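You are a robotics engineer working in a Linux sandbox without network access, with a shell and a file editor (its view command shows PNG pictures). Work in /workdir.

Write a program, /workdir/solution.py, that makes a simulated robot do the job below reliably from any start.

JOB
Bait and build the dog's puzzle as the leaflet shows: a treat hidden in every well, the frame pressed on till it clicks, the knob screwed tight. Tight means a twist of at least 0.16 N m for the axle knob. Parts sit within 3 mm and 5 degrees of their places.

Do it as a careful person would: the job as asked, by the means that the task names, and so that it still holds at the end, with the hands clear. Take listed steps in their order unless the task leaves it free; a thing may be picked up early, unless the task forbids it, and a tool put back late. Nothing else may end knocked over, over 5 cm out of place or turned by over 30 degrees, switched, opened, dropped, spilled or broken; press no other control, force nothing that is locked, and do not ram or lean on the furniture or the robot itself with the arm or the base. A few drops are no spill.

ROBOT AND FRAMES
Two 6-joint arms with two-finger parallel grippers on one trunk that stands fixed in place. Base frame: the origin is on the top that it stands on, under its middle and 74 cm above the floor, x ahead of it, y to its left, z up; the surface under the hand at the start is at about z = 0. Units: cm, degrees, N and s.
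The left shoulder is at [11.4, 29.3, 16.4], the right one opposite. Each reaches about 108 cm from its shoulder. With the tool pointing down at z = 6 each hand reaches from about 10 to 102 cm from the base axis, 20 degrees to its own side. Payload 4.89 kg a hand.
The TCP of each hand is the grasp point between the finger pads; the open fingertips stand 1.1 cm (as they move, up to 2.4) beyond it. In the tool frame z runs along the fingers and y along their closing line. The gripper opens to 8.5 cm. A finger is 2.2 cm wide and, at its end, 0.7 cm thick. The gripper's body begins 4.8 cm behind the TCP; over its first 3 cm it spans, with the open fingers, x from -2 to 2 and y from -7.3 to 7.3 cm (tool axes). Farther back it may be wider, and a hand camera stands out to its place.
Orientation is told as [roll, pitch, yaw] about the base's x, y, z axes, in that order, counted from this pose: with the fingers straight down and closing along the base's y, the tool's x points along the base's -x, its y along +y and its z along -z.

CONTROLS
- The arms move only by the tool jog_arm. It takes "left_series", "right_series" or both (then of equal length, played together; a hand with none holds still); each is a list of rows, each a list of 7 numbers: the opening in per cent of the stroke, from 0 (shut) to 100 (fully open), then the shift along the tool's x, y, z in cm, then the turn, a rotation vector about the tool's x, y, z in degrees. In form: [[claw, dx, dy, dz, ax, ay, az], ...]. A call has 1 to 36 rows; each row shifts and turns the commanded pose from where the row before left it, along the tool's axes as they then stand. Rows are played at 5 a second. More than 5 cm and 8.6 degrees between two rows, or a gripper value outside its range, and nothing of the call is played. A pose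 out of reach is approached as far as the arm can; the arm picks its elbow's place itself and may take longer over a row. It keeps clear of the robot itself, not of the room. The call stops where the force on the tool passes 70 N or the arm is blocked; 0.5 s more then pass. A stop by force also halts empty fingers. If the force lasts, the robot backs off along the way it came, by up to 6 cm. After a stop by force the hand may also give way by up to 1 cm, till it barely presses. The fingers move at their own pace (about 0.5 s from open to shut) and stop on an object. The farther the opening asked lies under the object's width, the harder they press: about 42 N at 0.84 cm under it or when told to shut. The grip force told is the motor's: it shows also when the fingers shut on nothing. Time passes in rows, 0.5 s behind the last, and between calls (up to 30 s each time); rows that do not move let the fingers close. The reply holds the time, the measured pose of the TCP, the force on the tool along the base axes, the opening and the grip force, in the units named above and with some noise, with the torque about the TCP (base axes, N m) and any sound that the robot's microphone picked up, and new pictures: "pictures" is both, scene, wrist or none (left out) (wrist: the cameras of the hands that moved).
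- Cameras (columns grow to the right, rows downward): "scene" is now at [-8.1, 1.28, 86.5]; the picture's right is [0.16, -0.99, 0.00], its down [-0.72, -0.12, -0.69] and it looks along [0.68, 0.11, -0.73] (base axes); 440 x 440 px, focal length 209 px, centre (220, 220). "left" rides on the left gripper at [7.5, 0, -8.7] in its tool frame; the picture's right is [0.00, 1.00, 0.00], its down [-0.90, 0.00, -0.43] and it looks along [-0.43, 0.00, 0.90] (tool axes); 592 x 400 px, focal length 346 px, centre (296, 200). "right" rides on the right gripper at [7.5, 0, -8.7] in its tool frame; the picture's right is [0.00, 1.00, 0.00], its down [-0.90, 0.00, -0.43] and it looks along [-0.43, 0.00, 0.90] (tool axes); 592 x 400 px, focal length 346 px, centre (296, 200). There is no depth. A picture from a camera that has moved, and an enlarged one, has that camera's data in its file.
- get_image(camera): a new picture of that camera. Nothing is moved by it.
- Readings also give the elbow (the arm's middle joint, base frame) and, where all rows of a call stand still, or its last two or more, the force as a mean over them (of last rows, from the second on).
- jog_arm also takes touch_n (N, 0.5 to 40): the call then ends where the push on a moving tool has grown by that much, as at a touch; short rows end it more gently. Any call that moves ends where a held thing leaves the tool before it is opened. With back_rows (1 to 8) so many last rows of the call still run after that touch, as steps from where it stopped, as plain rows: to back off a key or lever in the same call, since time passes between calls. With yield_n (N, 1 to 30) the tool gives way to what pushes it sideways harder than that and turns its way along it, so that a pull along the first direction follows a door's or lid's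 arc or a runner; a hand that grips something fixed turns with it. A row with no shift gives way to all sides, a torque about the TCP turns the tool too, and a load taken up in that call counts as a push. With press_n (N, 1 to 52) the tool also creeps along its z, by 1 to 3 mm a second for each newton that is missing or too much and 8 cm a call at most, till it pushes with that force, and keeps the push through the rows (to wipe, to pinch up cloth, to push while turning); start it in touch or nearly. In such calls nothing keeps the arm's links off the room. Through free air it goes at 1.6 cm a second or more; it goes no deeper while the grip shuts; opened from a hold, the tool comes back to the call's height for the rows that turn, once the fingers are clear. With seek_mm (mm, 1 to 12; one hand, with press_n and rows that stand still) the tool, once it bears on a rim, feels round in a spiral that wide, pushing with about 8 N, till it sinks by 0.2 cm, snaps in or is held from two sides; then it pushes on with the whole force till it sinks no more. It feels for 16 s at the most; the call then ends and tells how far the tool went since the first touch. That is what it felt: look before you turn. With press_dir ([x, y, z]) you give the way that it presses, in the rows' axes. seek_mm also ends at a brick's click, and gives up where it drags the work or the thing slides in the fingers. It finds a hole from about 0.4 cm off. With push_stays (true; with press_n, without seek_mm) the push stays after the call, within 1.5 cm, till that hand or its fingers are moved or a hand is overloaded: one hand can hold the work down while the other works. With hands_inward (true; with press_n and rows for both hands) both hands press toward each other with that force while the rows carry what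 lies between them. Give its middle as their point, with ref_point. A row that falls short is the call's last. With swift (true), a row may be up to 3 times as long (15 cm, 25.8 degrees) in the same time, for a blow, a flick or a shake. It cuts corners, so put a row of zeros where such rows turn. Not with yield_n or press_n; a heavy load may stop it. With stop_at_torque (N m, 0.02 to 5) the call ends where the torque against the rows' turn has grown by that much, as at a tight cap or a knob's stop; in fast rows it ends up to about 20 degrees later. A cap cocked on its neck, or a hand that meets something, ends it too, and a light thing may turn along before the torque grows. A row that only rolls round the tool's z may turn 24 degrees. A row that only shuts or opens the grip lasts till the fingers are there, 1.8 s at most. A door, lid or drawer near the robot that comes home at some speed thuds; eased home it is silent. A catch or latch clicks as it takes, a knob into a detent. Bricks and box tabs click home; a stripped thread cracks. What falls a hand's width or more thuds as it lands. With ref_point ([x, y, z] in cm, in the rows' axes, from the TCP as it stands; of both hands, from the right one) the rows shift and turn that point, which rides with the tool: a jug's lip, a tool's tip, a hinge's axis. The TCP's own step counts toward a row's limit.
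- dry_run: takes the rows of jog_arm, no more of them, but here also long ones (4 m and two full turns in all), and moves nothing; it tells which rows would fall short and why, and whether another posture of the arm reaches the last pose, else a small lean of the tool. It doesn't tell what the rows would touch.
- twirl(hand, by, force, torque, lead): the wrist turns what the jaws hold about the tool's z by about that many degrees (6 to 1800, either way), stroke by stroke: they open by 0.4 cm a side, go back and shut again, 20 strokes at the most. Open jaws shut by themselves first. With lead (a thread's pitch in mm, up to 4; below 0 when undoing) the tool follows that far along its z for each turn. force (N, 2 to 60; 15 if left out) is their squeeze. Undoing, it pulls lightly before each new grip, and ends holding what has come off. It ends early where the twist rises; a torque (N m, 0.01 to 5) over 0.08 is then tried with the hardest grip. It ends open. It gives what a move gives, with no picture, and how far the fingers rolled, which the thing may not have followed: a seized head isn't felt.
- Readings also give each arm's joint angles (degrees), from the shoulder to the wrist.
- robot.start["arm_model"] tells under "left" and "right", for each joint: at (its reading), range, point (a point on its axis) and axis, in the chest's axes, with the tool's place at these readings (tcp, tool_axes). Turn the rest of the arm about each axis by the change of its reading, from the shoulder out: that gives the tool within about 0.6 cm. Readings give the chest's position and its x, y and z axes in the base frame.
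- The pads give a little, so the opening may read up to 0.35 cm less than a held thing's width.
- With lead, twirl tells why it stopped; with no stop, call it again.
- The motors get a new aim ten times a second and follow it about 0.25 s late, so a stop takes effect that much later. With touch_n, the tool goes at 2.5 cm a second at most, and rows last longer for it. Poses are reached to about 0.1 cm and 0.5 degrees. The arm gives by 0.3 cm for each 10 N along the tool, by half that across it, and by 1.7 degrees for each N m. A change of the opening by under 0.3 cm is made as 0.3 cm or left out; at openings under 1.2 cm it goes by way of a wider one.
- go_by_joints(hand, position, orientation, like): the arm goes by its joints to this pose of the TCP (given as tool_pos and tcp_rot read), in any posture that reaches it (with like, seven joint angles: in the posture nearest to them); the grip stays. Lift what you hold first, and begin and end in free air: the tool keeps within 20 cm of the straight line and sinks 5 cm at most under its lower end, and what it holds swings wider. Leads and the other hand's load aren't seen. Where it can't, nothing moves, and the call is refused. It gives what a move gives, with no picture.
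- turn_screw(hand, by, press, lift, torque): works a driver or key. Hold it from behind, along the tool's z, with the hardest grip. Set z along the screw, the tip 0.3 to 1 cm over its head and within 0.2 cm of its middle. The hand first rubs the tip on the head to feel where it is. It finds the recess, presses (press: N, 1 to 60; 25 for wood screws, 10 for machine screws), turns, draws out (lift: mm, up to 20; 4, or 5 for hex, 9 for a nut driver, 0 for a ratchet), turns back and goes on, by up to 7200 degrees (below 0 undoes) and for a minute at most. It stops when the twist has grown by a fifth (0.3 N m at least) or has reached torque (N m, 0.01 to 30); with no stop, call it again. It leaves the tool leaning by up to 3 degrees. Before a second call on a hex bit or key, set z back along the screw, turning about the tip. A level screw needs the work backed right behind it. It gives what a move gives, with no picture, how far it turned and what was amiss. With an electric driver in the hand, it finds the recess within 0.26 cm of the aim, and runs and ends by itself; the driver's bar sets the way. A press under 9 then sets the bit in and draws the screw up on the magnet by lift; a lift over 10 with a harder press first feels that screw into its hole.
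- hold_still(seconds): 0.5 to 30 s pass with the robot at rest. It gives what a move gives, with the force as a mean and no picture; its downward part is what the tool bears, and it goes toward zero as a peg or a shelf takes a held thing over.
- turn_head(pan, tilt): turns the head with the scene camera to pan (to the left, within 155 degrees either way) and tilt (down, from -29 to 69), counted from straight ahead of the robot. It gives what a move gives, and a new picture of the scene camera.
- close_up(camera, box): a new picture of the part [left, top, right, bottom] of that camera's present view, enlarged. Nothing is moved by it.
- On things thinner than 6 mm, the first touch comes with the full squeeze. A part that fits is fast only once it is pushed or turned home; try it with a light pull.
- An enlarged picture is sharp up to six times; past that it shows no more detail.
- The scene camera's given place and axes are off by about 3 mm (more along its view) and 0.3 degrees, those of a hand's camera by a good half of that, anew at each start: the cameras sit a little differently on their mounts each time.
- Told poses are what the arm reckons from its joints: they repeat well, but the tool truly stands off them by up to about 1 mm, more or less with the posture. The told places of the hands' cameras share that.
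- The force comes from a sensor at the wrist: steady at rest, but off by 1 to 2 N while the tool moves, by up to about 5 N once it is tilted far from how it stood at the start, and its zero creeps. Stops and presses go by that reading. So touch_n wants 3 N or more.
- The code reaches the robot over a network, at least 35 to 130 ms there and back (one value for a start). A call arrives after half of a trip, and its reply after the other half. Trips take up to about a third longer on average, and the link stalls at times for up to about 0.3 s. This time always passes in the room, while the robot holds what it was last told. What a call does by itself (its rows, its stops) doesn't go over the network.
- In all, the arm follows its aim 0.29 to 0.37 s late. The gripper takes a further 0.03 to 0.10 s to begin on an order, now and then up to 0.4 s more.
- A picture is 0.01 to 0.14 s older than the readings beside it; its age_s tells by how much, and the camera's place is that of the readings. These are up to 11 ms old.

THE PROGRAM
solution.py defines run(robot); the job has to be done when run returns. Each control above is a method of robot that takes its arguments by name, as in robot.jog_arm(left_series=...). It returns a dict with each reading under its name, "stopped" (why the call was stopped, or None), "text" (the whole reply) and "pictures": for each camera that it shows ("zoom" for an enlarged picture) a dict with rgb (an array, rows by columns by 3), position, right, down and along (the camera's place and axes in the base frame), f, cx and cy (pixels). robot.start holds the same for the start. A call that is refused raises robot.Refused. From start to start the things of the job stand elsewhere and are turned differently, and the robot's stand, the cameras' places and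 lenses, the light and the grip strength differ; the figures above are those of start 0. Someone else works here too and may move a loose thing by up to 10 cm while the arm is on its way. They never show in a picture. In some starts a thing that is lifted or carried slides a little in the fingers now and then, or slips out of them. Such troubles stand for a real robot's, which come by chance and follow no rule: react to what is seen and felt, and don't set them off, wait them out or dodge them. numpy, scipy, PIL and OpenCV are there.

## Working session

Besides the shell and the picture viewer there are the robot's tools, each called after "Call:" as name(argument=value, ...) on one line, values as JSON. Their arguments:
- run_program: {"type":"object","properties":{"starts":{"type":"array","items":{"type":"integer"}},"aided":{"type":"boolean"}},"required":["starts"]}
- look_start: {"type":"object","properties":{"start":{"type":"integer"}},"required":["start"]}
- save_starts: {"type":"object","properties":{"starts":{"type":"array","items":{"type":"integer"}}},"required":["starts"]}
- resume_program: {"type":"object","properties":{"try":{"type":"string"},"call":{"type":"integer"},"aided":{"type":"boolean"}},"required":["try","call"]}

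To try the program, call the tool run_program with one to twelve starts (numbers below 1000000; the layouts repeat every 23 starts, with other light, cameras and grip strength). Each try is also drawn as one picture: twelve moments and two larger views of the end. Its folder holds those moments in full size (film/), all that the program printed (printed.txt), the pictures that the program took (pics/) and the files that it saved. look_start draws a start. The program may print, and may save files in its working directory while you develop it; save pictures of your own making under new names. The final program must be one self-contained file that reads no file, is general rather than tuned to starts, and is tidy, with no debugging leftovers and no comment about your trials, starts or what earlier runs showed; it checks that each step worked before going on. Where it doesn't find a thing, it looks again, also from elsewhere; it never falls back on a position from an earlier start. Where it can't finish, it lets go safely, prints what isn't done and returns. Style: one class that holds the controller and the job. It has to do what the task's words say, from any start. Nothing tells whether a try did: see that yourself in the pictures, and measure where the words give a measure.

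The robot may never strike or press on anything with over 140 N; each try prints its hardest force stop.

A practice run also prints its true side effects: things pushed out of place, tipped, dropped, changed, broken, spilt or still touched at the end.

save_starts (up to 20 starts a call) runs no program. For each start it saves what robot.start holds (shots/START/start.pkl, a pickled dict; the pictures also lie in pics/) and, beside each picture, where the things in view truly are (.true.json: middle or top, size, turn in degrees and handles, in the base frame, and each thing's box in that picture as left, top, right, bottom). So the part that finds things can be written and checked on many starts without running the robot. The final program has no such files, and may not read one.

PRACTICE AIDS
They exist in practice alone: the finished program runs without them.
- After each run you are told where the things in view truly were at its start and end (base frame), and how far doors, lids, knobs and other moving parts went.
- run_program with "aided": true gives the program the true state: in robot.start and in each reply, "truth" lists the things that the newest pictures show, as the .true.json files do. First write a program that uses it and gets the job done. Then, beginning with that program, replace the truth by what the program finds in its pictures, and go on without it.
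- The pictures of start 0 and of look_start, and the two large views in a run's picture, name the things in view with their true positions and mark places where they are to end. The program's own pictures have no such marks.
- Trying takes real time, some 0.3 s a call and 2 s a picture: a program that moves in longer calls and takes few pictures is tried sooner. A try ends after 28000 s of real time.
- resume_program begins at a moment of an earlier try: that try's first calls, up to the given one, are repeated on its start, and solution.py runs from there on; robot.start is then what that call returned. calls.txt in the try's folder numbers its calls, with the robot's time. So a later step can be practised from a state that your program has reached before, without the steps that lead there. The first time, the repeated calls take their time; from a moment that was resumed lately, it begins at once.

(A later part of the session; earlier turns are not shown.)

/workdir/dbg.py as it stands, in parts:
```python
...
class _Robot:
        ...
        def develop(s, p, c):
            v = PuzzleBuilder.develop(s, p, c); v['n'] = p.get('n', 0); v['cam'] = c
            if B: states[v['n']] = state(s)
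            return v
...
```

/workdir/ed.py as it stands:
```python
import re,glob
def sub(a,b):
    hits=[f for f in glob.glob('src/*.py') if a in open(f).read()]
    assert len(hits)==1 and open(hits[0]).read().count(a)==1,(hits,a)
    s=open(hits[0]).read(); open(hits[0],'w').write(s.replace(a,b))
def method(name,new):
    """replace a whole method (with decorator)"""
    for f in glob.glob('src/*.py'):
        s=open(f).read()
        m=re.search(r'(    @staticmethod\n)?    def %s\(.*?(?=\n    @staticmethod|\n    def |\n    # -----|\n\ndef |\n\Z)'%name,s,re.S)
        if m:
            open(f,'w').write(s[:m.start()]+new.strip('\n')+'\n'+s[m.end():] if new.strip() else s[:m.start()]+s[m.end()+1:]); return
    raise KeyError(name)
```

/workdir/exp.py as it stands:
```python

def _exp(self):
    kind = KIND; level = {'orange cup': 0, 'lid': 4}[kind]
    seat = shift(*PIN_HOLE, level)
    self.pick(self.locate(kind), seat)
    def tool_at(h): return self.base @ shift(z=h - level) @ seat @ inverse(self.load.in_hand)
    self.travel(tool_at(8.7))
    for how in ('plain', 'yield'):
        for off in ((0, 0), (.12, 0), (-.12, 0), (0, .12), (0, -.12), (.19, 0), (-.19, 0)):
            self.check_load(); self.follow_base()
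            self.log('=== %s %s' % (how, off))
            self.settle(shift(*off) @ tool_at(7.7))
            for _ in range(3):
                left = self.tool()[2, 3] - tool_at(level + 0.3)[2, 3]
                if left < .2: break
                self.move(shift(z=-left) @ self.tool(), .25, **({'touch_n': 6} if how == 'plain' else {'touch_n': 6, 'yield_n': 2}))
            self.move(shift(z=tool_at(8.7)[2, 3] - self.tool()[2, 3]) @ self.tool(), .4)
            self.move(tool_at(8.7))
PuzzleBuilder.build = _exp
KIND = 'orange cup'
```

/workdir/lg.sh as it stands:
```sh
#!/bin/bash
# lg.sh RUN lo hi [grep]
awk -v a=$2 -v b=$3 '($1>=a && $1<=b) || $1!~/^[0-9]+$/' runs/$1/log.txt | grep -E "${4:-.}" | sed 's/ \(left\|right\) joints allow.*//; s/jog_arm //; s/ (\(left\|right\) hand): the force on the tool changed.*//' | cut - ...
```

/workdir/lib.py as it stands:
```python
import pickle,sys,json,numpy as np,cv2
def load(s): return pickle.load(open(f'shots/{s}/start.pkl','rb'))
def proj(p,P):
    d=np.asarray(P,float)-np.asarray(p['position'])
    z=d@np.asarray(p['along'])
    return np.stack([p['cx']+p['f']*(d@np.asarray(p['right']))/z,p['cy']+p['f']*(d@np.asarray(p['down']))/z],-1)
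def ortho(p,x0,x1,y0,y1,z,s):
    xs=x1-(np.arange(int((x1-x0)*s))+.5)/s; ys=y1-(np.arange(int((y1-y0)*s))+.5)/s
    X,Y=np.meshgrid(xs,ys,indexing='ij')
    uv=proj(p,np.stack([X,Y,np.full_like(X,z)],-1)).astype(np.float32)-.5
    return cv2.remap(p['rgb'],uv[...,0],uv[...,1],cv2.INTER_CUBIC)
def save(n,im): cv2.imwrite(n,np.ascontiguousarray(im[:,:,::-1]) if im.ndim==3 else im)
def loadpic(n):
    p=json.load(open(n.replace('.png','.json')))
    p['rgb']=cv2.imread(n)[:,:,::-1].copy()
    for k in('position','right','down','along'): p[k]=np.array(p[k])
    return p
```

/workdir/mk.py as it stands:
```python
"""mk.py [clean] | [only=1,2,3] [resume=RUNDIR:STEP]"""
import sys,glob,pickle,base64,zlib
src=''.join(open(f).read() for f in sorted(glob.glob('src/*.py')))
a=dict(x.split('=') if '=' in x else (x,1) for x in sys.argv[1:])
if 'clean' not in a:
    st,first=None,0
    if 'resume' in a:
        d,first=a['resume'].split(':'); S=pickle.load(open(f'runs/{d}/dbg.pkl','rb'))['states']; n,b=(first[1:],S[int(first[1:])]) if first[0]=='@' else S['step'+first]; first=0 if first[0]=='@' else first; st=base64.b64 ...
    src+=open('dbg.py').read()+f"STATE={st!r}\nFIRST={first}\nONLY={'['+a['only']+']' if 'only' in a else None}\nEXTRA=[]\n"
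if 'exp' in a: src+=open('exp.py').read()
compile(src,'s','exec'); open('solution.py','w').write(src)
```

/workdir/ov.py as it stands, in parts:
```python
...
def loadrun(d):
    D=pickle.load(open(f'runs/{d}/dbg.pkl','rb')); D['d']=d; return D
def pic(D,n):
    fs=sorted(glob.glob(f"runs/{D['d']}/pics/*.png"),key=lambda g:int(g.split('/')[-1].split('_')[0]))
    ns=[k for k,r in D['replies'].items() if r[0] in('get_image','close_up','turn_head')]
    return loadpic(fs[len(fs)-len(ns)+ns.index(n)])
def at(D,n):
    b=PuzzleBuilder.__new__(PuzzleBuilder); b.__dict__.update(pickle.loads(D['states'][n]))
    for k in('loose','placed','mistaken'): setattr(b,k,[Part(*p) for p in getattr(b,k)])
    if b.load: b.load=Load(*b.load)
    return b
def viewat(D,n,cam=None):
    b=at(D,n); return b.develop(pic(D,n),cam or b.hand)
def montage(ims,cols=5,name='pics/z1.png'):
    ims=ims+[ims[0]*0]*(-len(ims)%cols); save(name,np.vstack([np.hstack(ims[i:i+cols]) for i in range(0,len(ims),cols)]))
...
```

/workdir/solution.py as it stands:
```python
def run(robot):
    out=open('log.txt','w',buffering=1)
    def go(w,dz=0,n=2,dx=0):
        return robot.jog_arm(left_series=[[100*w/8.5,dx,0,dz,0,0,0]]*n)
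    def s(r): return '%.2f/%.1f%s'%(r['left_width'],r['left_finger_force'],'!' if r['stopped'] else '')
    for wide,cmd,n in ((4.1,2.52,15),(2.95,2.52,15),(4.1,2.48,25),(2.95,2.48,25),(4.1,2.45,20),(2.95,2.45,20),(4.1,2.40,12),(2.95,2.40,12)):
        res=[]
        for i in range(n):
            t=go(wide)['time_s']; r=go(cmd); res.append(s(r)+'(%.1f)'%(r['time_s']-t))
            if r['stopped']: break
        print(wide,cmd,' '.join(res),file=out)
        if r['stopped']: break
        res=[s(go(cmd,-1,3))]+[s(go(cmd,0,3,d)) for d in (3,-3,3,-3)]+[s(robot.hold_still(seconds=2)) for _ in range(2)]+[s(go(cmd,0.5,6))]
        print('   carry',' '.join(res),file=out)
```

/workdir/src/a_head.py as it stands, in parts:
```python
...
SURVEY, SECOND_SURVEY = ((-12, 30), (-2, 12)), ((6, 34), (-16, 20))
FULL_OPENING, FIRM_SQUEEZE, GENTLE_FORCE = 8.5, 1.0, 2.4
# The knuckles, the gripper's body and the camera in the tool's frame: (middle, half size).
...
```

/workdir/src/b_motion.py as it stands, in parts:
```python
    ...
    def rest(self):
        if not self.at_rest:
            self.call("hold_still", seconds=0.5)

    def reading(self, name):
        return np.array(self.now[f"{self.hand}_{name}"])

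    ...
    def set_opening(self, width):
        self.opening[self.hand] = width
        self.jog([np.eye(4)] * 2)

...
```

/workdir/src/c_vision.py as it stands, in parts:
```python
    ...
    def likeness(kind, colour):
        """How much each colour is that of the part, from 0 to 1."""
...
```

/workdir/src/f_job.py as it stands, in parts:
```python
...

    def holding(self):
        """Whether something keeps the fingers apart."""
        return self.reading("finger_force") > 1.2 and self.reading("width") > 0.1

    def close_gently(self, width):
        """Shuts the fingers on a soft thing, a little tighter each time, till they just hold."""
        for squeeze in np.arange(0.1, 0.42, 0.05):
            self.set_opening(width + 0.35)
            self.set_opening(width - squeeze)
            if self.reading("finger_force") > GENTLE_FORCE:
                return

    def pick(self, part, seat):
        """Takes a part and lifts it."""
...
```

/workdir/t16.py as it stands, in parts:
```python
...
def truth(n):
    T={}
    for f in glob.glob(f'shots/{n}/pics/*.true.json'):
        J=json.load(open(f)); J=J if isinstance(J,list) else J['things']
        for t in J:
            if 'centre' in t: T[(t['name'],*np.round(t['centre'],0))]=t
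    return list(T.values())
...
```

```bash
cd /workdir
python3 - <<'E'
from ed import *
method('holding','''
    def holding(self):
        """Whether something keeps the fingers apart; a weak reading is taken a second time."""
        if self.reading("finger_force") < LEAST_FORCE:
            self.rest()
        return self.reading("finger_force") > LEAST_FORCE and self.reading("width") > 0.1
''')
method('close_gently','''
    def close_gently(self, width):
        """Shuts the fingers on a soft thing, a little tighter each time, till they just hold."""
        for squeeze in np.arange(0.11, 0.35, 0.01):
            self.set_opening(width + 0.35)
            self.set_opening(width - squeeze)
            if self.reading("finger_force") > GENTLE_FORCE:
                return
''')
sub("FULL_OPENING, FIRM_SQUEEZE, GENTLE_FORCE = 8.5, 1.0, 2.4","FULL_OPENING, FIRM_SQUEEZE = 8.5, 1.0\nGENTLE_FORCE, LEAST_FORCE = 1.75, 0.45")
E
python3 mk.py; W=330 ./lg.sh 018_start27 0 9999 "survey|orange|STEP 1[12]"
```

```text
  34   41.7 survey() -> None con 36.3 33.4 0.77; fra 59.3 -17.3 0.52; lid 38.6 -9.3 0.75; yel 38.7 -16.9 0.70; ora 47.0 -27.9 0.23; pin 50.6 -10.6 0.78; rin 34.3 -23.9 0.46; kno 55.7 -26.9 0.32 cpu2.7
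  75   99.0 survey() -> None con 36.2 34.0 0.81; con 41.6 40.0 0.78; con 30.9 51.9 0.75; sli 29.2 43.6 0.86; sli 44.5 46.3 0.85; fra 59.3 -17.3 0.52; lid 38.7 -9.0 0.86; yel 38.7 -16.9 0.70; ora 47.0 -27.9 0.23; pin 50.6 -10.6 0.78; tre 63.5 53.0 0.79; tre 52.5 51.0 0.76; tre 43.5 52.6 0.73; tre 58.6 39.3 0.72; tre 58.0 12.7 0.7
 530  605.3 === STEP 11 a cone over its well
 563  638.5 === STEP 11 a cone over its well
 597  674.9 === STEP 12 the orange cup
 613  694.3  survey(((-12 30) (-2 12))) -> None lid 38.7 -9.0 0.86; yel 65.7 0.4 0.72; pin 50.4 -10.7 0.78; tre 63.5 53.0 0.78; tre 43.6 52.7 0.72; rin 34.3 -23.9 0.46; kno 56.7 -29.3 0.36 cpu2.2
 623  706.3  survey(((-12 30) (-2 12))) -> None lid 38.7 -9.6 0.74; yel 38.7 -16.9 0.69; ora 47.0 -27.9 0.29; pin 50.7 -10.6 0.80; tre 63.5 53.0 0.78; tre 43.6 52.7 0.72; rin 34.4 -23.9 0.51; kno 55.7 -27.2 0.31 cpu2.1
 638  726.2  survey(((6 34) (-16 20))) -> None lid 38.7 -9.6 0.74; yel 39.0 -17.2 0.71; pin 50.7 -10.6 0.80; tre 63.6 53.1 0.80; tre 43.3 52.7 0.66; rin 34.4 -23.9 0.51; kno 56.7 -29.6 0.34 cpu2.2
 648  738.7  survey(((6 34) (-16 20))) -> None lid 38.7 -9.2 0.74; yel 39.0 -17.6 0.67; pin 50.7 -10.6 0.74; tre 63.6 53.1 0.80; tre 43.3 52.7 0.66; rin 34.4 -23.6 0.54; kno 56.4 -29.3 0.44 cpu2.3
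 648  738.7  locate !! no loose orange cup is in sight
 648  738.7 STEP !! Unfinished('no loose orange cup is in sight')
```

```bash
cd /workdir && W=200 ./lg.sh 018_start27 597 630; cat t1.py | head -40; python3 - <<'E'
from ov import *
D=loadrun('018_start27')
ns=[k for k,r in D['replies'].items() if r[0] in('get_image','close_up') and 597<=k<=640]
print(ns)
ims=[]
for n in ns[:6]:
    p=pic(D,n); b=at(D,n); v=b.develop(p,b.hand)
    ims.append(p['rgb']); l=(255*b.likeness('orange cup',v['colour'])).astype(np.uint8); ims.append(np.dstack([l]*3))
    print(n,b.hand,np.exp(b.grey[b.hand]))
montage(ims,4)
E
```

```text
 597  674.9   best_fit(cone  (V597)) -> (cone <39.14 21.28 2.50 y-2.1 t0.0> 0.73) 
 597  674.9   has_colour() -> True 
 597  674.9  inspect(cone <-5.80 8.20 -0.70 y0.0 t0.0> 0) -> <39.14 21.28 2.50 y-2.1 t0.0> 
 597  674.9 sits(cone <-5.80 8.20 -0.70 y0.0 t0.0>) -> True 
 597  674.9 === STEP 12 the orange cup
 610  690.2   fit(mat <47.63 12.98 1.00 y0.1 t0.0> (V610)) -> <47.62 13.00 1.00 y0.1 t0.0> 
 613  694.3   fit(mat <47.62 13.00 1.00 y0.1 t0.0> (V613)) -> <47.98 12.99 1.00 y0.1 t0.0> 
 613  694.3  survey(((-12 30) (-2 12))) -> None lid 38.7 -9.0 0.86; yel 65.7 0.4 0.72; pin 50.4 -10.7 0.78; tre 63.5 53.0 0.78; tre 43.6 52.7 0.72; rin 34.3 -23.9 0.46; kno 56.7 -29.3 0.36 cpu2.2
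 619  701.3   fit(mat <47.98 12.99 1.00 y0.1 t0.0> (V619)) -> <48.00 13.06 1.00 y0.0 t0.0> 
 623  706.3   fit(mat <48.00 13.06 1.00 y0.0 t0.0> (V623)) -> <47.99 13.09 1.00 y0.1 t0.0> 
 623  706.3  survey(((-12 30) (-2 12))) -> None lid 38.7 -9.6 0.74; yel 38.7 -16.9 0.69; ora 47.0 -27.9 0.29; pin 50.7 -10.6 0.80; tre 63.5 53.0 0.78; tre 43.6 52.7 0.72; rin 34.4 -23.9 0.51; kno 55.7
from lib import *
import time,glob
exec(''.join(open(f).read() for f in sorted(glob.glob('src/*.py'))))
np.set_printoptions(suppress=True,precision=2,linewidth=170)
class R_:
    def __init__(s,n): s.start=load(n)
def V(n=0): return PuzzleBuilder(R_(n))
def draw(v,im,kind,pose,view,k=1,col=(255,0,0)):
    for u in v.project(view,v.edges(kind,pose,view)[0]): cv2.circle(im,tuple(int(a*k) for a in u),0 if k<=1 else 1,col,-1)
    return im
[597, 604, 610, 613, 619, 623, 628, 634, 638]
597 left [119.06 109.74  99.82]
604 right [190.   180.47 167.54]
610 left [119.06 109.74  99.82]
613 left [126.17 116.55 105.83]
619 right [190.   180.47 167.54]
623 right [190.56 181.77 170.24]
```

View /workdir/pics/z1.png

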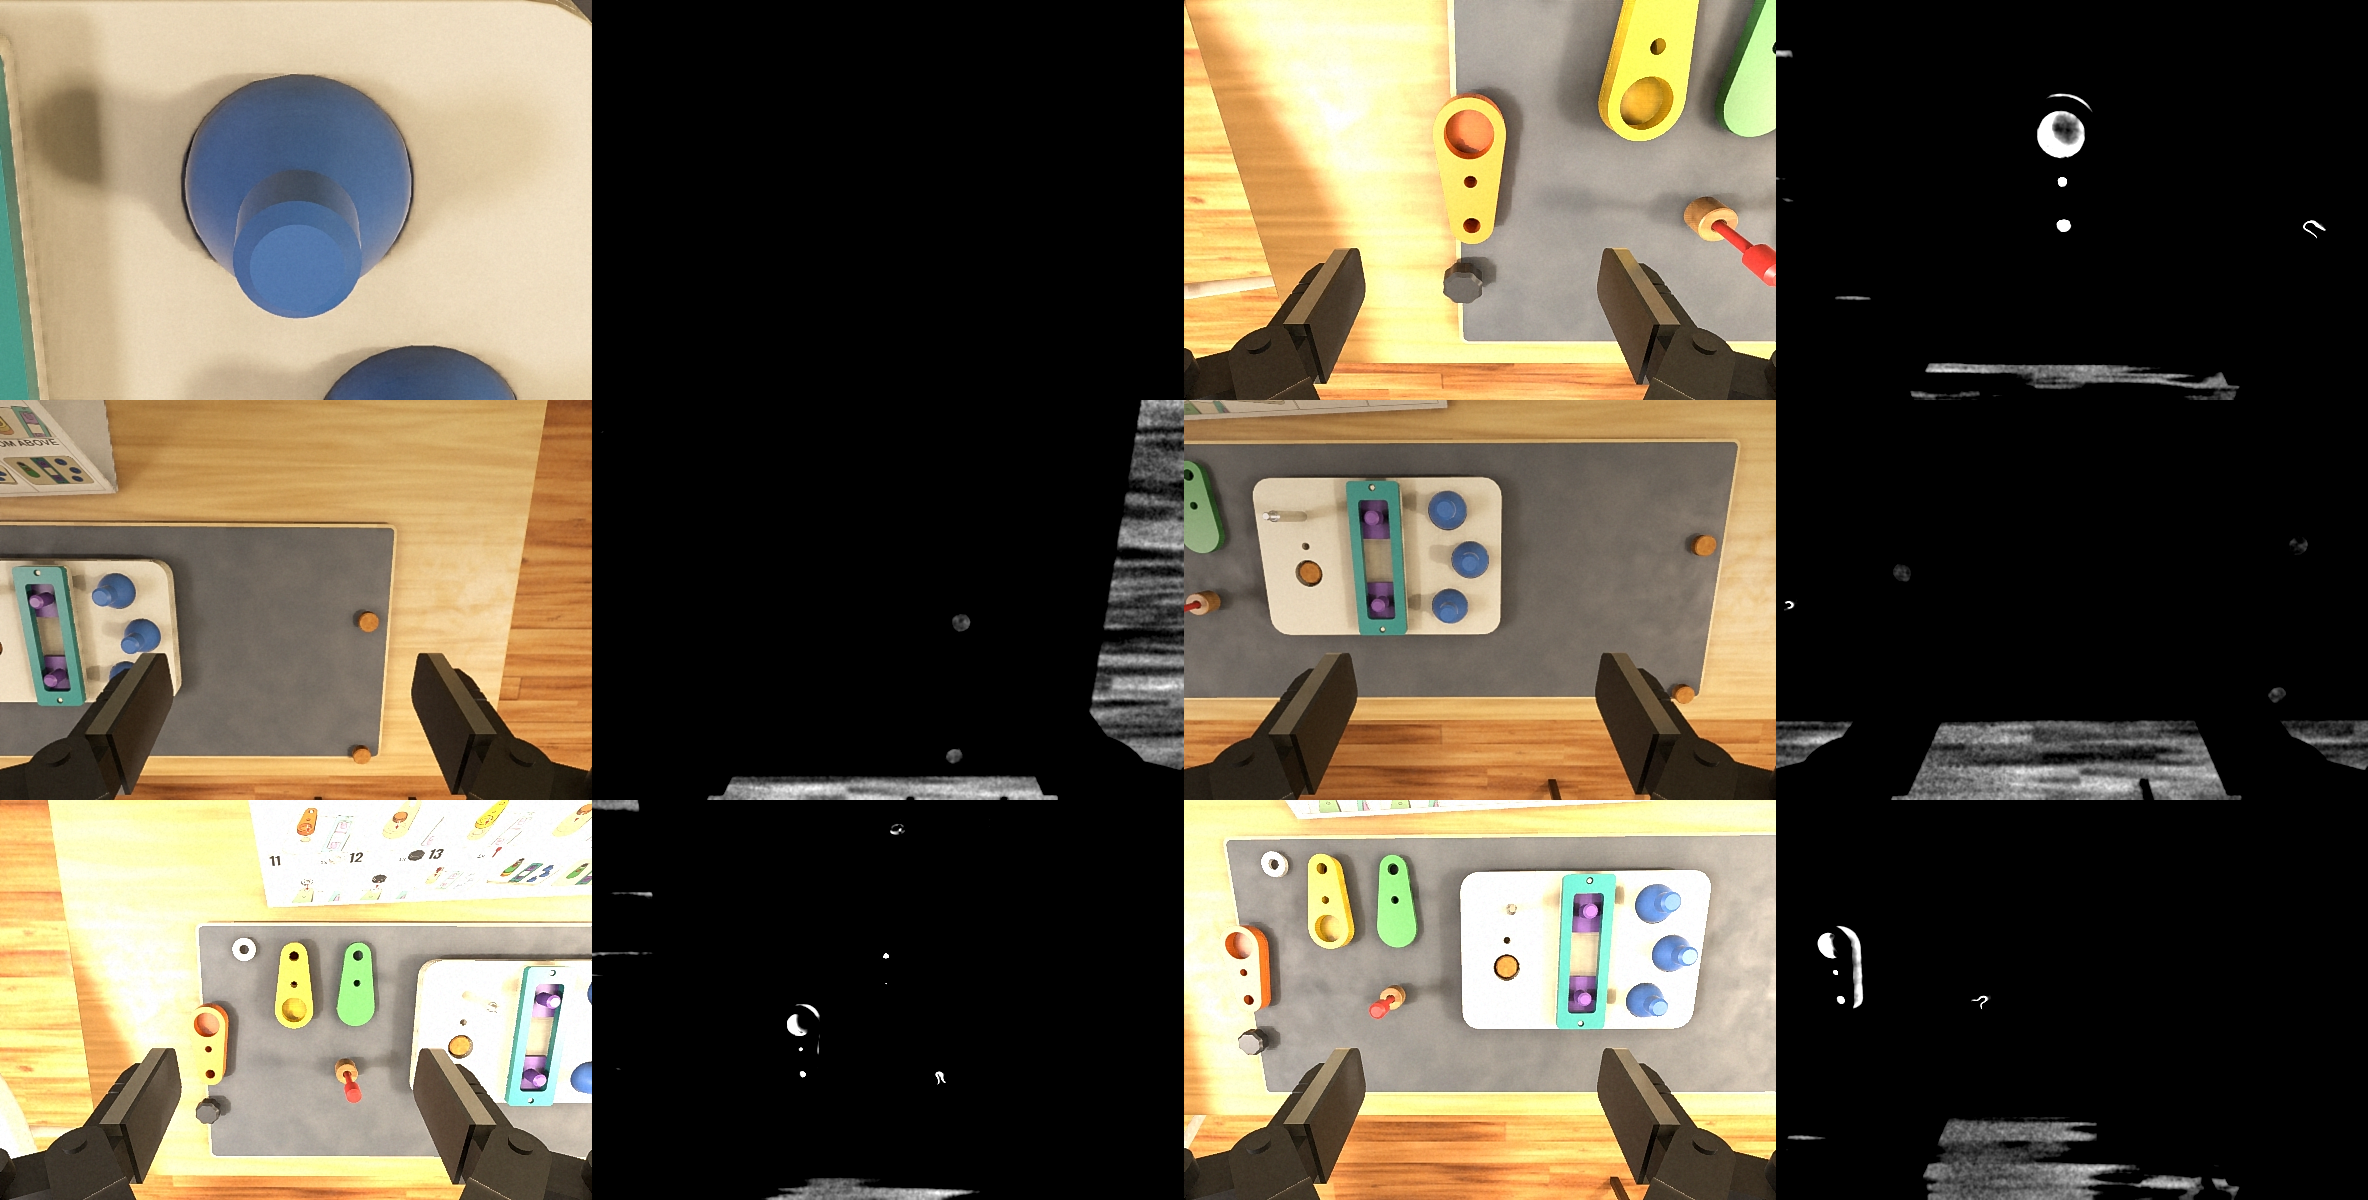

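Call:
save_starts(starts=[100,101,102,103,104,105,106,107,108,109,110,111,112,113,114,115,116,117,118,119])

```text
shots/100: start.pkl, pics/000_scene.true.json, pics/000_right.true.json, pics/000_left.true.json
shots/101: start.pkl, pics/000_scene.true.json, pics/000_right.true.json, pics/000_left.true.json
shots/102: start.pkl, pics/000_scene.true.json, pics/000_right.true.json, pics/000_left.true.json
shots/103: start.pkl, pics/000_scene.true.json, pics/000_right.true.json, pics/000_left.true.json
shots/104: start.pkl, pics/000_scene.true.json, pics/000_right.true.json, pics/000_left.true.json
shots/105: start.pkl, pics/000_scene.true.json, pics/000_right.true.json, pics/000_left.true.json
shots/106: start.pkl, pics/000_scene.true.json, pics/000_right.true.json, pics/000_left.true.json
shots/107: start.pkl, pics/000_scene.true.json, pics/000_right.true.json, pics/000_left.true.json
shots/108: start.pkl, pics/000_scene.true.json, pics/000_right.true.json, pics/000_left.true.json
shots/109: start.pkl, pics/000_scene.true.json, pics/000_right.true.json, pics/000_left.true.json
shots/110: start.pkl, pics/000_scene.true.json, pics/000_right.true.json, pics/000_left.true.json
shots/111: start.pkl, pics/000_scene.true.json, pics/000_right.true.json, pics/000_left.true.json
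shots/112: start.pkl, pics/000_scene.true.json, pics/000_right.true.json, pics/000_left.true.json
shots/113: start.pkl, pics/000_scene.true.json, pics/000_right.true.json, pics/000_left.true.json
shots/114: start.pkl, pics/000_scene.true.json, pics/000_right.true.json, pics/000_left.true.json
shots/115: start.pkl, pics/000_scene.true.json, pics/000_right.true.json, pics/000_left.true.json
shots/116: start.pkl, pics/000_scene.true.json, pics/000_right.true.json, pics/000_left.true.json
shots/117: start.pkl, pics/000_scene.true.json, pics/000_right.true.json, pics/000_left.true.json
shots/118: start.pkl, pics/000_scene.true.json, pics/000_right.true.json, pics/000_left.true.json
shots/119: start.pkl, pics/000_scene.true.json, pics/000_right.true.json, pics/000_left.true.json
```

Call:
save_starts(starts=[120,121,122,123,124,125,126,127,128,129,130,131,132,133,134,135,136,137,138,27])

```text
shots/120: start.pkl, pics/000_scene.true.json, pics/000_right.true.json, pics/000_left.true.json
shots/121: start.pkl, pics/000_scene.true.json, pics/000_right.true.json, pics/000_left.true.json
shots/122: start.pkl, pics/000_scene.true.json, pics/000_right.true.json, pics/000_left.true.json
shots/123: start.pkl, pics/000_scene.true.json, pics/000_right.true.json, pics/000_left.true.json
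shots/124: start.pkl, pics/000_scene.true.json, pics/000_right.true.json, pics/000_left.true.json
shots/125: start.pkl, pics/000_scene.true.json, pics/000_right.true.json, pics/000_left.true.json
shots/126: start.pkl, pics/000_scene.true.json, pics/000_right.true.json, pics/000_left.true.json
shots/127: start.pkl, pics/000_scene.true.json, pics/000_right.true.json, pics/000_left.true.json
shots/128: start.pkl, pics/000_scene.true.json, pics/000_right.true.json, pics/000_left.true.json
shots/129: start.pkl, pics/000_scene.true.json, pics/000_right.true.json, pics/000_left.true.json
shots/130: start.pkl, pics/000_scene.true.json, pics/000_right.true.json, pics/000_left.true.json
shots/131: start.pkl, pics/000_scene.true.json, pics/000_right.true.json, pics/000_left.true.json
shots/132: start.pkl, pics/000_scene.true.json, pics/000_right.true.json, pics/000_left.true.json
shots/133: start.pkl, pics/000_scene.true.json, pics/000_right.true.json, pics/000_left.true.json
shots/134: start.pkl, pics/000_scene.true.json, pics/000_right.true.json, pics/000_left.true.json
shots/135: start.pkl, pics/000_scene.true.json, pics/000_right.true.json, pics/000_left.true.json
shots/136: start.pkl, pics/000_scene.true.json, pics/000_right.true.json, pics/000_left.true.json
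shots/137: start.pkl, pics/000_scene.true.json, pics/000_right.true.json, pics/000_left.true.json
shots/138: start.pkl, pics/000_scene.true.json, pics/000_right.true.json, pics/000_left.true.json
shots/27: start.pkl, pics/000_scene.true.json, pics/000_right.true.json, pics/000_left.true.json
```

```bash
cd /workdir && ls shots | tr '\n' ' '; cat lib.py | head -40; ls shots/100 shots/100/pics; for f in t2 t3 t4 t5 t6 t7 t8 t9 t11 t12 t13 t14 t16 t17 t18; do echo "## $f"; head -c 400 $f.py; done
```

```text
0 1 10 100 101 102 103 104 105 106 107 108 109 11 110 111 112 113 114 115 116 117 118 119 12 120 121 122 123 124 125 126 127 128 129 13 130 131 132 133 134 135 136 137 138 14 15 16 17 18 19 2 20 21 22 27 3 4 5 6 7 8 9 import pickle,sys,json,numpy as np,cv2
def load(s): return pickle.load(open(f'shots/{s}/start.pkl','rb'))
def proj(p,P):
    d=np.asarray(P,float)-np.asarray(p['position'])
    z=d@np.asarray(p['along'])
    return np.stack([p['cx']+p['f']*(d@np.asarray(p['right']))/z,p['cy']+p['f']*(d@np.asarray(p['down']))/z],-1)
def ortho(p,x0,x1,y0,y1,z,s):
    xs=x1-(np.arange(int((x1-x0)*s))+.5)/s; ys=y1-(np.arange(int((y1-y0)*s))+.5)/s
    X,Y=np.meshgrid(xs,ys,indexing='ij')
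    uv=proj(p,np.stack([X,Y,np.full_like(X,z)],-1)).astype(np.float32)-.5
    return cv2.remap(p['rgb'],uv[...,0],uv[...,1],cv2.INTER_CUBIC)
def save(n,im): cv2.imwrite(n,np.ascontiguousarray(im[:,:,::-1]) if im.ndim==3 else im)
def loadpic(n):
    p=json.load(open(n.replace('.png','.json')))
    p['rgb']=cv2.imread(n)[:,:,::-1].copy()
    for k in('position','right','down','along'): p[k]=np.array(p[k])
    return p
shots/100:
pics
start.pkl

shots/100/pics:
000_left.json
000_left.png
000_left.true.json
000_right.json
000_right.png
000_right.true.json
000_scene.json
000_scene.png
000_scene.true.json
## t2
from t1 import *
E=pickle.load(open('easels.pkl','rb'))
def links(hand,tcp,z=-UP):
    side=1 if hand=='right' else -1; B=np.array([6,-42*side,16.4]); W=tcp-24.2*z-B
    az=np.arctan2(W[1],W[0])-side*np.arcsin(13.4/np.hypot(*W[:2])); f=np.array([np.cos(az),np.sin(az),0]); n=side*np.cross(UP,f)
    a=np.cross(n,z);a/=np.linalg.norm(a)*np.sign(a@f); P=W-10*a; r,h=P@f,P[2]; d=np.hypot(r,h)
    el=np.## t3
from t1 import *
def calib(v,h,pics,base):
    for it in range(3):
        M=[]
        for p in pics:
            v.now=p['read']; view=v.develop(p,h)
            pose=v.fit('base',base,[view],np.array([1,1,.3,.3,.3,2.]))
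            pl,n,off,w=v.match('base',pose,view,.1)
            M.append((view,carry(inverse(pose),pl),n,(v.project(view,pl)*n).sum(1)+off,w))
        def un(q): return shift(*q## t4
from lib import *
rows=[]
for s in (1,3,12):
    D=pickle.load(open(f'runs/009_start{s}/data.pkl','rb'))
    rows.append(np.hstack([D['cal'][5][1]['rgb'],D['cal'][1][1]['rgb'],D['cal'][0][1]['rgb']]))
save('pics/ov1.png',np.vstack(rows))
rows=[]
for s in (14,19,21):
    D=pickle.load(open(f'runs/009_start{s}/data.pkl','rb'))
    rows.append(np.hstack([D['cal'][5][1]['rgb'],D['cal'][1][1]['rgb'],D[## t5
from t1 import *
CAL=pickle.load(open('cal.pkl','rb'))
rows=[]
for s in (1,3,14,21):
    D=pickle.load(open(f'runs/009_start{s}/data.pkl','rb')); v=V(); r=[]; h='right'
    v.mount[h],v.grey[h],b=CAL[s,h]; p=D['cal'][0][1]; v.now=p['read']; view=v.develop(p,h)
    red,yel,br=np.moveaxis(view['colour'],-1,0)
    def g(x,a,b): return np.repeat((np.clip((x-a)/(b-a),0,1)*255).astype(np.uint8)[...,None## t6
from t1 import *
CAL=pickle.load(open('cal.pkl','rb')); E=pickle.load(open('easels.pkl','rb')); ims=[]
for s in (1,3,12,14,19,21):
    D=pickle.load(open(f'runs/009_start{s}/data.pkl','rb')); v=V(s); v.mat=shift(*D['B']+[3,0,1]); v.easel=E[s]
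    for h,i in(('right',0),('left',5)):
        v.mount[h],_,v.base=CAL[s,h]; p=D['cal'][i][1]; v.now=p['read']; view=v.develop(p,h); v.balance(view,h); t=ti## t7
from t1 import *
CAL=pickle.load(open('cal.pkl','rb')); E=pickle.load(open('easels.pkl','rb'))
names={}
ims=[]
for s in (1,3,12,14,19,21):
    D=pickle.load(open(f'runs/009_start{s}/data.pkl','rb'))
    for h,t,ps in D['parts']:
        names.setdefault(t['name'],[]).append((s,t['tilt']))
        if 'knob' in t['name'] or 'ring' in t['name']:
            for p in ps[1:]:
                im=p['rgb'## t8
from t1 import *
CAL=pickle.load(open('cal.pkl','rb'))
def prof(v,view,A,B,side,n=400):
    P=np.linspace(A,B,n); c=np.mean([v.sample(view['colour'],v.project(view,carry(v.base,P+k*np.array(side)))) for k in np.linspace(-1,1,9)],0)
    f=v.sample(view['free'],v.project(view,carry(v.base,P)))
    if f.min()<.5: return None
    g=np.linalg.norm(c[6:]-c[:-6],axis=1); from scipy.signal import find_pea## t9
from ov import *
CAL=pickle.load(open('cal.pkl','rb'))
N={'swivel cup':'cup','swivel lid':'lid','lock pin':'pin','spacer ring':'ring','puzzle slider':'slider','hiding cone':'cone','round dog treat':'treat','axle knob':'knob','slider frame':'frame'}
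ims={}; out={}
for s in (1,3,12,14,19,21):
    D=pickle.load(open(f'runs/009_start{s}/data.pkl','rb')); v=V(s); v.mat=shift(*D['B']+[3,0,1])
    for h,## t11
from ov import *
from dbgf import _fmt
ims=[]
D=loadrun('012_start8')
for who,kind,pose,views in D['fits']:
    n=views[0]['n']
    if who=='check_load' and n in (94,196,559,590) or who=='sits' and n in (105,222,571): ims.append(tile(D,n,views[0]['cam'],kind,pose,who,592)[:400])
CAL=pickle.load(open('cal.pkl','rb'))
for s,k,name in ((21,'orange cup','swivel cup'),(12,'cone','hiding cone')):
    D=## t12
from ov import *
from dbgf import _fmt
for g in map(float,sys.argv[1:]):
  GAMMA[0]=g; M=[];Z={};B=[];AG=[]
  for d,truth in (('014_start4',(45,13)),('014_start12',(50,8)),('012_start8',(50,8)),('012_start2',(50,-2))):
    D=loadrun(d); mounts={}
    for h in SIDE:
        ns=[n for n,r in D['replies'].items() if r[0]=='get_image' and r[1]['camera']==h][:5]
        b=at(D,ns[0]); it=iter([viewat(D## t13
from ov import *
import collections
for d in ('012_start2','012_start4','012_start8','014_start4','014_start12','014_start14'):
    D=loadrun(d); out=collections.defaultdict(list)
    for who,kind,pose,views in D['fits']:
        if who=='sits':
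            n=views[0]['n']; b=at(D,n); v=b.develop(pic(D,n),views[0]['cam'])
            v=b.without(v,[p for p in b.built() if p.kind in('axle','knob') ## t14
import re,glob,collections,sys
S=collections.defaultdict(list)
for f in sorted(glob.glob('runs/01[4789]_*/log.txt')+glob.glob('runs/02*/log.txt')):
    L=open(f).read().split('\n'); step=None; last=[]
    for l in L:
        m=re.search(r'=== STEP (-?\d+)',l)
        if m: step=int(m[1]); last=[]
        m=re.search(r'best_fit\((.*?)  .*> ([-\d.]+)\)',l)
        if m: last.append(float(m[2]))
    ## t16
from t1 import *
E=pickle.load(open('easels.pkl','rb'))
b=V(0)
def truth(n):
    T={}
    for f in glob.glob(f'shots/{n}/pics/*.true.json'):
        J=json.load(open(f)); J=J if isinstance(J,list) else J['things']
        for t in J:
            if 'centre' in t: T[(t['name'],*np.round(t['centre'],0))]=t
    return list(T.values())
if __name__=='__main__':
  for n in range(23):
    T=truth(n); B=[## t17
from t16 import *
print(' '.join('%d:(%.0f,%.0f,%.0f)'%(n,*E[n][:2,3],yaw_of(E[n])) for n in range(23)))
e=shift(28.5,0); b.hand='left'
ys=range(-28,61,8)
for z in (4,20):
    print('z',z,'   '+' '.join('%5d'%y for y in ys))
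    for x in range(26,75,6): print('x',x,'  '+' '.join('%5.1f'%b.arm_gap(shift(x,y,z)@FINGERS_DOWN,e) for y in ys))
for n in range(23):
    T=truth(n); e=shift(max(28.5-E[n][0## t18
from ov import *
ims=[]
for d in ('017_start23','017_start36','017_start42','017_start43'):
    D=loadrun(d)
    for who,kind,pose,views in D['fits']:
        if who=='shows' and kind=='frame':
            n=views[0]['n']; b=at(D,n); v=b.develop(pic(D,n),views[0]['cam'])
            v=b.without(v,[p for p in b.built() if p.kind in('axle','knob','frame')])
            for w in SLIDER_WELLS:
       
```

```bash
cd /workdir && cat > t20.py <<'E'
from t16 import *
rows=[]
for n in sorted(int(d.split('/')[1]) for d in glob.glob('shots/*')):
    T=truth(n); B=[t for t in T if 'base' in t['name']]
    if not B: T=truth(n%23); B=[t for t in T if 'base' in t['name']]
    if not B: print(n,'no base'); continue
    c=np.array(B[0]['centre']); S=load(n); out=[]
    grid=np.array([(c[0]+3+x,c[1]+y,1) for x in range(-15,16) for y in range(-42,43) if abs(y)>17 or x>9])
    for cam in ('scene','left','right'):
        p=S['pictures'][cam]; uv=proj(p,grid).astype(int); h,w=p['rgb'].shape[:2]
        ok=(uv[:,0]>=0)&(uv[:,0]<w)&(uv[:,1]>=0)&(uv[:,1]<(h if cam=='scene' else 240))
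        out.append(np.median(p['rgb'][uv[ok,1],uv[ok,0]],axis=0).astype(int) if ok.sum()>30 else np.zeros(3,int))
    rows.append((n,out)); print(n,*out)
for i in range(3): print(sorted((int(o[i][1]),n) for n,o in rows if o[i][1]))
E
python3 t20.py | tail -70 | cut -c1-900
```

```text
0 no base
1 no base
2 no base
3 no base
4 no base
5 no base
6 no base
7 no base
8 no base
9 no base
10 no base
11 no base
12 no base
13 no base
14 no base
15 no base
16 no base
17 no base
18 no base
19 no base
20 no base
21 no base
22 no base
27 no base
100 no base
101 no base
102 no base
103 no base
104 no base
105 no base
106 no base
107 no base
108 no base
109 no base
110 no base
111 no base
112 no base
113 no base
114 no base
115 no base
116 no base
117 no base
118 no base
119 no base
120 no base
121 no base
122 no base
123 no base
124 no base
125 no base
126 no base
127 no base
128 no base
129 no base
130 no base
131 no base
132 no base
133 no base
134 no base
135 no base
136 no base
137 no base
138 no base
[]
[]
[]
```

```bash
cd /workdir && cat t16.py | tail -8; python3 -c "
from t16 import *
print({t['name'] for n in range(23) for t in truth(n)})"
```

```text
    out=[]
    for dx,ey in ((0,None),(0,0),(0,-2),(2,-1)):
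        e=shift(dx,0 if ey is None else ey-E[n][1,3])@E[n]
        lw=min(g('left',bx+x,by+y,z,e) for x,y in SLIDER_WELLS+CONE_WELLS+[SWIVEL_WELL] for z in (6,12,20))
        lp=min(g('left',x,y,z,e) for x,y,_ in P if y>by for z in (3.5,16))
        rp=min(g('right',x,y,z,e) for x,y,_ in P+[(bx+14.5,by-30,0),(bx,by,0)] if y<=by for z in (3.5,16))
        out.append('%4.1f %4.1f %4.1f'%(lw,lp,rp))
    print('%2d B(%2.0f %3.0f) E(%4.1f %4.1f %4.1f)'%(n,bx,by,*E[n][:2,3],yaw_of(E[n])),' | '.join(out))
{'hiding cone', 'swivel lid', 'puzzle slider', 'spacer ring', 'swivel cup', 'round dog treat', 'axle knob', 'lock pin', 'slider frame'}
```

```bash
cd /workdir && sed -i "s/B=\[t for t in T if 'base' in t\['name'\]\]/B=[t for t in T if 'pin' in t['name']]/g; s/c=np.array(B\[0\]\['centre'\])/c=np.array(B[0]['centre'])-[5.5,-23.5,0]/" t20.py && python3 t20.py | tail -70 | cut -c1-900
```

```text
0 [107 101  89] [92 88 80] [117 115 100]
1 [110 110 103] [94 93 87] [102 104  97]
2 [80 79 73] [81 80 74] [84 87 80]
3 [88 89 83] [81 77 68] [70 71 67]
4 [85 83 75] [67 64 58] [83 82 77]
5 [97 95 88] [70 69 65] [72 71 67]
6 [105  98  89] [94 93 89] [112 108 101]
7 [94 85 73] [98 86 75] [88 85 79]
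8 [85 83 76] [81 78 71] [88 87 82]
9 [99 96 84] [89 88 82] [123 116 103]
10 [86 84 75] [87 81 73] [78 78 72]
11 [88 85 76] [71 66 59] [80 74 64]
12 [96 91 88] [87 81 77] [95 93 90]
13 [ 98 104  99] [95 94 93] [107 104  97]
14 [90 89 79] [72 68 65] [103  96  83]
15 [108 102  92] [103 102  99] [122 113 102]
16 [80 83 78] [73 74 71] [83 83 74]
17 no base
18 [107 111 105] [107 107  99] [107 108 101]
19 [90 84 78] [102 102  97] [89 86 80]
20 [90 91 86] [74 72 69] [107 104 100]
21 [99 97 95] [108 107 106] [111 111 108]
22 [96 96 93] [85 86 85] [102 105 105]
27 [114 113 102] [116 107  95] [196 187 175]
100 [74 77 75] [78 84 82] [77 77 74]
101 [101  96  88] [90 84 78] [101  94  84]
102 [104  98  89] [108  85  71] [98 99 95]
103 [111 111  98] [88 89 82] [ 98 101  97]
104 [80 77 69] [72 69 65] [77 75 70]
105 [107 103  95] [77 77 71] [108 107  98]
106 [92 88 80] [62 63 61] [88 84 79]
107 [91 90 83] [85 79 75] [100  91  83]
108 [86 92 84] [59 58 55] [111 107  95]
109 [80 83 83] [85 81 81] [82 82 80]
110 [96 93 84] [127 123 108] [88 87 77]
111 [100  94  85] [91 86 80] [ 94 100  95]
112 [91 90 84] [72 70 67] [98 97 94]
113 [107 102  92] [119 113 103] [112 111 103]
114 [77 79 75] [77 78 79] [89 93 92]
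115 [88 83 75] [114 110 103] [106 101  89]
116 [101  94  82] [88 81 73] [98 95 85]
117 [90 88 81] [81 76 70] [74 74 68]
118 [81 81 76] [88 89 87] [88 87 81]
119 [92 90 78] [83 77 68] [89 88 77]
120 [90 85 79] [84 78 72] [79 78 73]
121 [82 78 71] [74 71 65] [87 83 75]
122 [104 107 102] [73 72 70] [114 118 112]
123 [102  96  88] [109 103  95] [119 110 101]
124 [93 95 88] [80 78 75] [97 97 89]
125 [88 83 74] [91 86 78] [93 91 83]
126 [88 85 73] [82 80 73] [111 113 102]
127 [97 98 96] [88 85 83] [86 84 82]
128 [77 77 72] [61 59 56] [88 86 80]
129 [85 85 77] [67 66 64] [98 98 93]
130 [92 91 81] [85 80 73] [95 95 86]
131 [112 107  99] [89 90 91] [124 118 108]
132 [100 105 103] [106 102  90] [102 101  91]
133 [87 86 80] [84 82 76] [80 81 76]
134 [74 72 68] [91 84 77] [76 75 71]
135 [78 78 71] [84 78 71] [80 78 70]
136 [101  98  91] [92 85 77] [104 109 103]
137 [111 108  95] [93 95 90] [95 98 93]
138 [91 85 74] [83 79 72] [77 77 69]
[(72, 134), (77, 100), (77, 104), (77, 128), (78, 121), (78, 135), (79, 2), (79, 114), (81, 118), (83, 4), (83, 8), (83, 16), (83, 109), (83, 115), (83, 125), (84, 10), (84, 19), (85, 7), (85, 11), (85, 120), (85, 126), (85, 129), (85, 138), (86, 133), (88, 106), (88, 117), (89, 3), (89, 14), (90, 107), (90, 112), (90, 119), (91, 12), (91, 20), (91, 130), (92, 108), (93, 110), (94, 111), (94, 116), (95, 5), (95, 124), (96, 9), (96, 22), (96, 101), (96, 123), (97, 21), (98, 6), (98, 102), (98, 127), (98, 136), (101, 0), (102, 15), (102, 113), (103, 105), (104, 13), (105, 132), (107, 122), (107, 131), (108, 137), (110, 1), (111, 18), (111, 103), (113, 27)]
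[(58, 108), (59, 128), (63, 106), (64, 4), (66, 11), (66, 129), (68, 14), (69, 5), (69, 104), (70, 112), (71, 121), (72, 20), (72, 122), (74, 16), (76, 117), (77, 3), (77, 105), (77, 119), (78, 8), (78, 114), (78, 120), (78, 124), (78, 135), (79, 107), (79, 138), (80, 2), (80, 126), (80, 130), (81, 10), (81, 12), (81, 109), (81, 116), (82, 133), (84, 100), (84, 101), (84, 134), (85, 102), (85, 127), (85, 136), (86, 7), (86, 22), (86, 111), (86, 125), (88, 0), (88, 9), (89, 103), (89, 118), (90, 131), (93, 1), (93, 6), (94, 13), (95, 137), (102, 15), (102, 19), (102, 132), (103, 123), (107, 18), (107, 21), (107, 27), (110, 115), (113, 113), (123, 110)]
[(71, 3), (71, 5), (74, 11), (74, 117), (75, 104), (75, 134), (77, 100), (77, 138), (78, 10), (78, 120), (78, 135), (81, 133), (82, 4), (82, 109), (83, 16), (83, 121), (84, 106), (84, 127), (85, 7), (86, 19), (86, 128), (87, 2), (87, 8), (87, 110), (87, 118), (88, 119), (91, 107), (91, 125), (93, 12), (93, 114), (94, 101), (95, 116), (95, 130), (96, 14), (97, 112), (97, 124), (98, 129), (98, 137), (99, 102), (100, 111), (101, 103), (101, 115), (101, 132), (104, 1), (104, 13), (104, 20), (105, 22), (107, 105), (107, 108), (108, 6), (108, 18), (109, 136), (110, 123), (111, 21), (111, 113), (113, 15), (113, 126), (115, 0), (116, 9), (118, 122), (118, 131), (187, 27)]
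```

```bash
cd /workdir && python3 - <<'E'
from ov import *
ims=[]
for n in (27,102,110,108):
    S=load(n)
    ims+=[S['pictures'][c]['rgb'] for c in ('left','right')]
montage(ims,4)
D=loadrun('018_start27')
for n,pts in ((604,dict(otop=(270,170),otop2=(285,200),owell=(290,130),owall=(270,145),ytop=(440,50),ywell=(460,100),ywall=(480,110),table=(220,200),tshade=(120,200),holder=(540,220))),(623,dict(treat=(322,166),otop=(62,185),ytop=(130,85),table=(300,20),table2=(300,305),base=(310,200)))):
    p=pic(D,n); v=viewat(D,n)
    for k,(x,y) in pts.items(): print(n,k,p['rgb'][y-1:y+2,x-1:x+2].mean((0,1)).round(),v['colour'][y,x])
E
```

```text
604 otop [255. 243. 121.] [-0.    0.59  0.33]
604 otop2 [255. 236. 109.] [0.02 0.66 0.3 ]
604 owell [254. 173.  97.] [ 0.32  0.47 -0.  ]
604 owall [136.  51.  10.] [ 0.83  1.08 -1.1 ]
604 ytop [255. 255. 101.] [-0.05  0.81  0.38]
604 ywell [254. 187.  52.] [0.24 1.12 0.08]
604 ywall [196. 140.  16.] [ 0.27  1.84 -0.22]
604 table [255. 254. 172.] [-0.05  0.3   0.37]
604 tshade [232. 164.  90.] [ 0.28  0.49 -0.05]
604 holder [174. 124.  76.] [ 0.28  0.39 -0.33]
623 treat [250. 185.  84.] [0.24 0.68 0.06]
623 otop [254. 254. 230.] [-0.05  0.03  0.37]
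623 ytop [254. 254. 154.] [-0.05  0.41  0.37]
623 table [255. 243. 147.] [-0.    0.42  0.32]
623 table2 [254. 249. 144.] [-0.03  0.46  0.35]
623 base [254. 254. 253.] [-0.05 -0.06  0.37]
```

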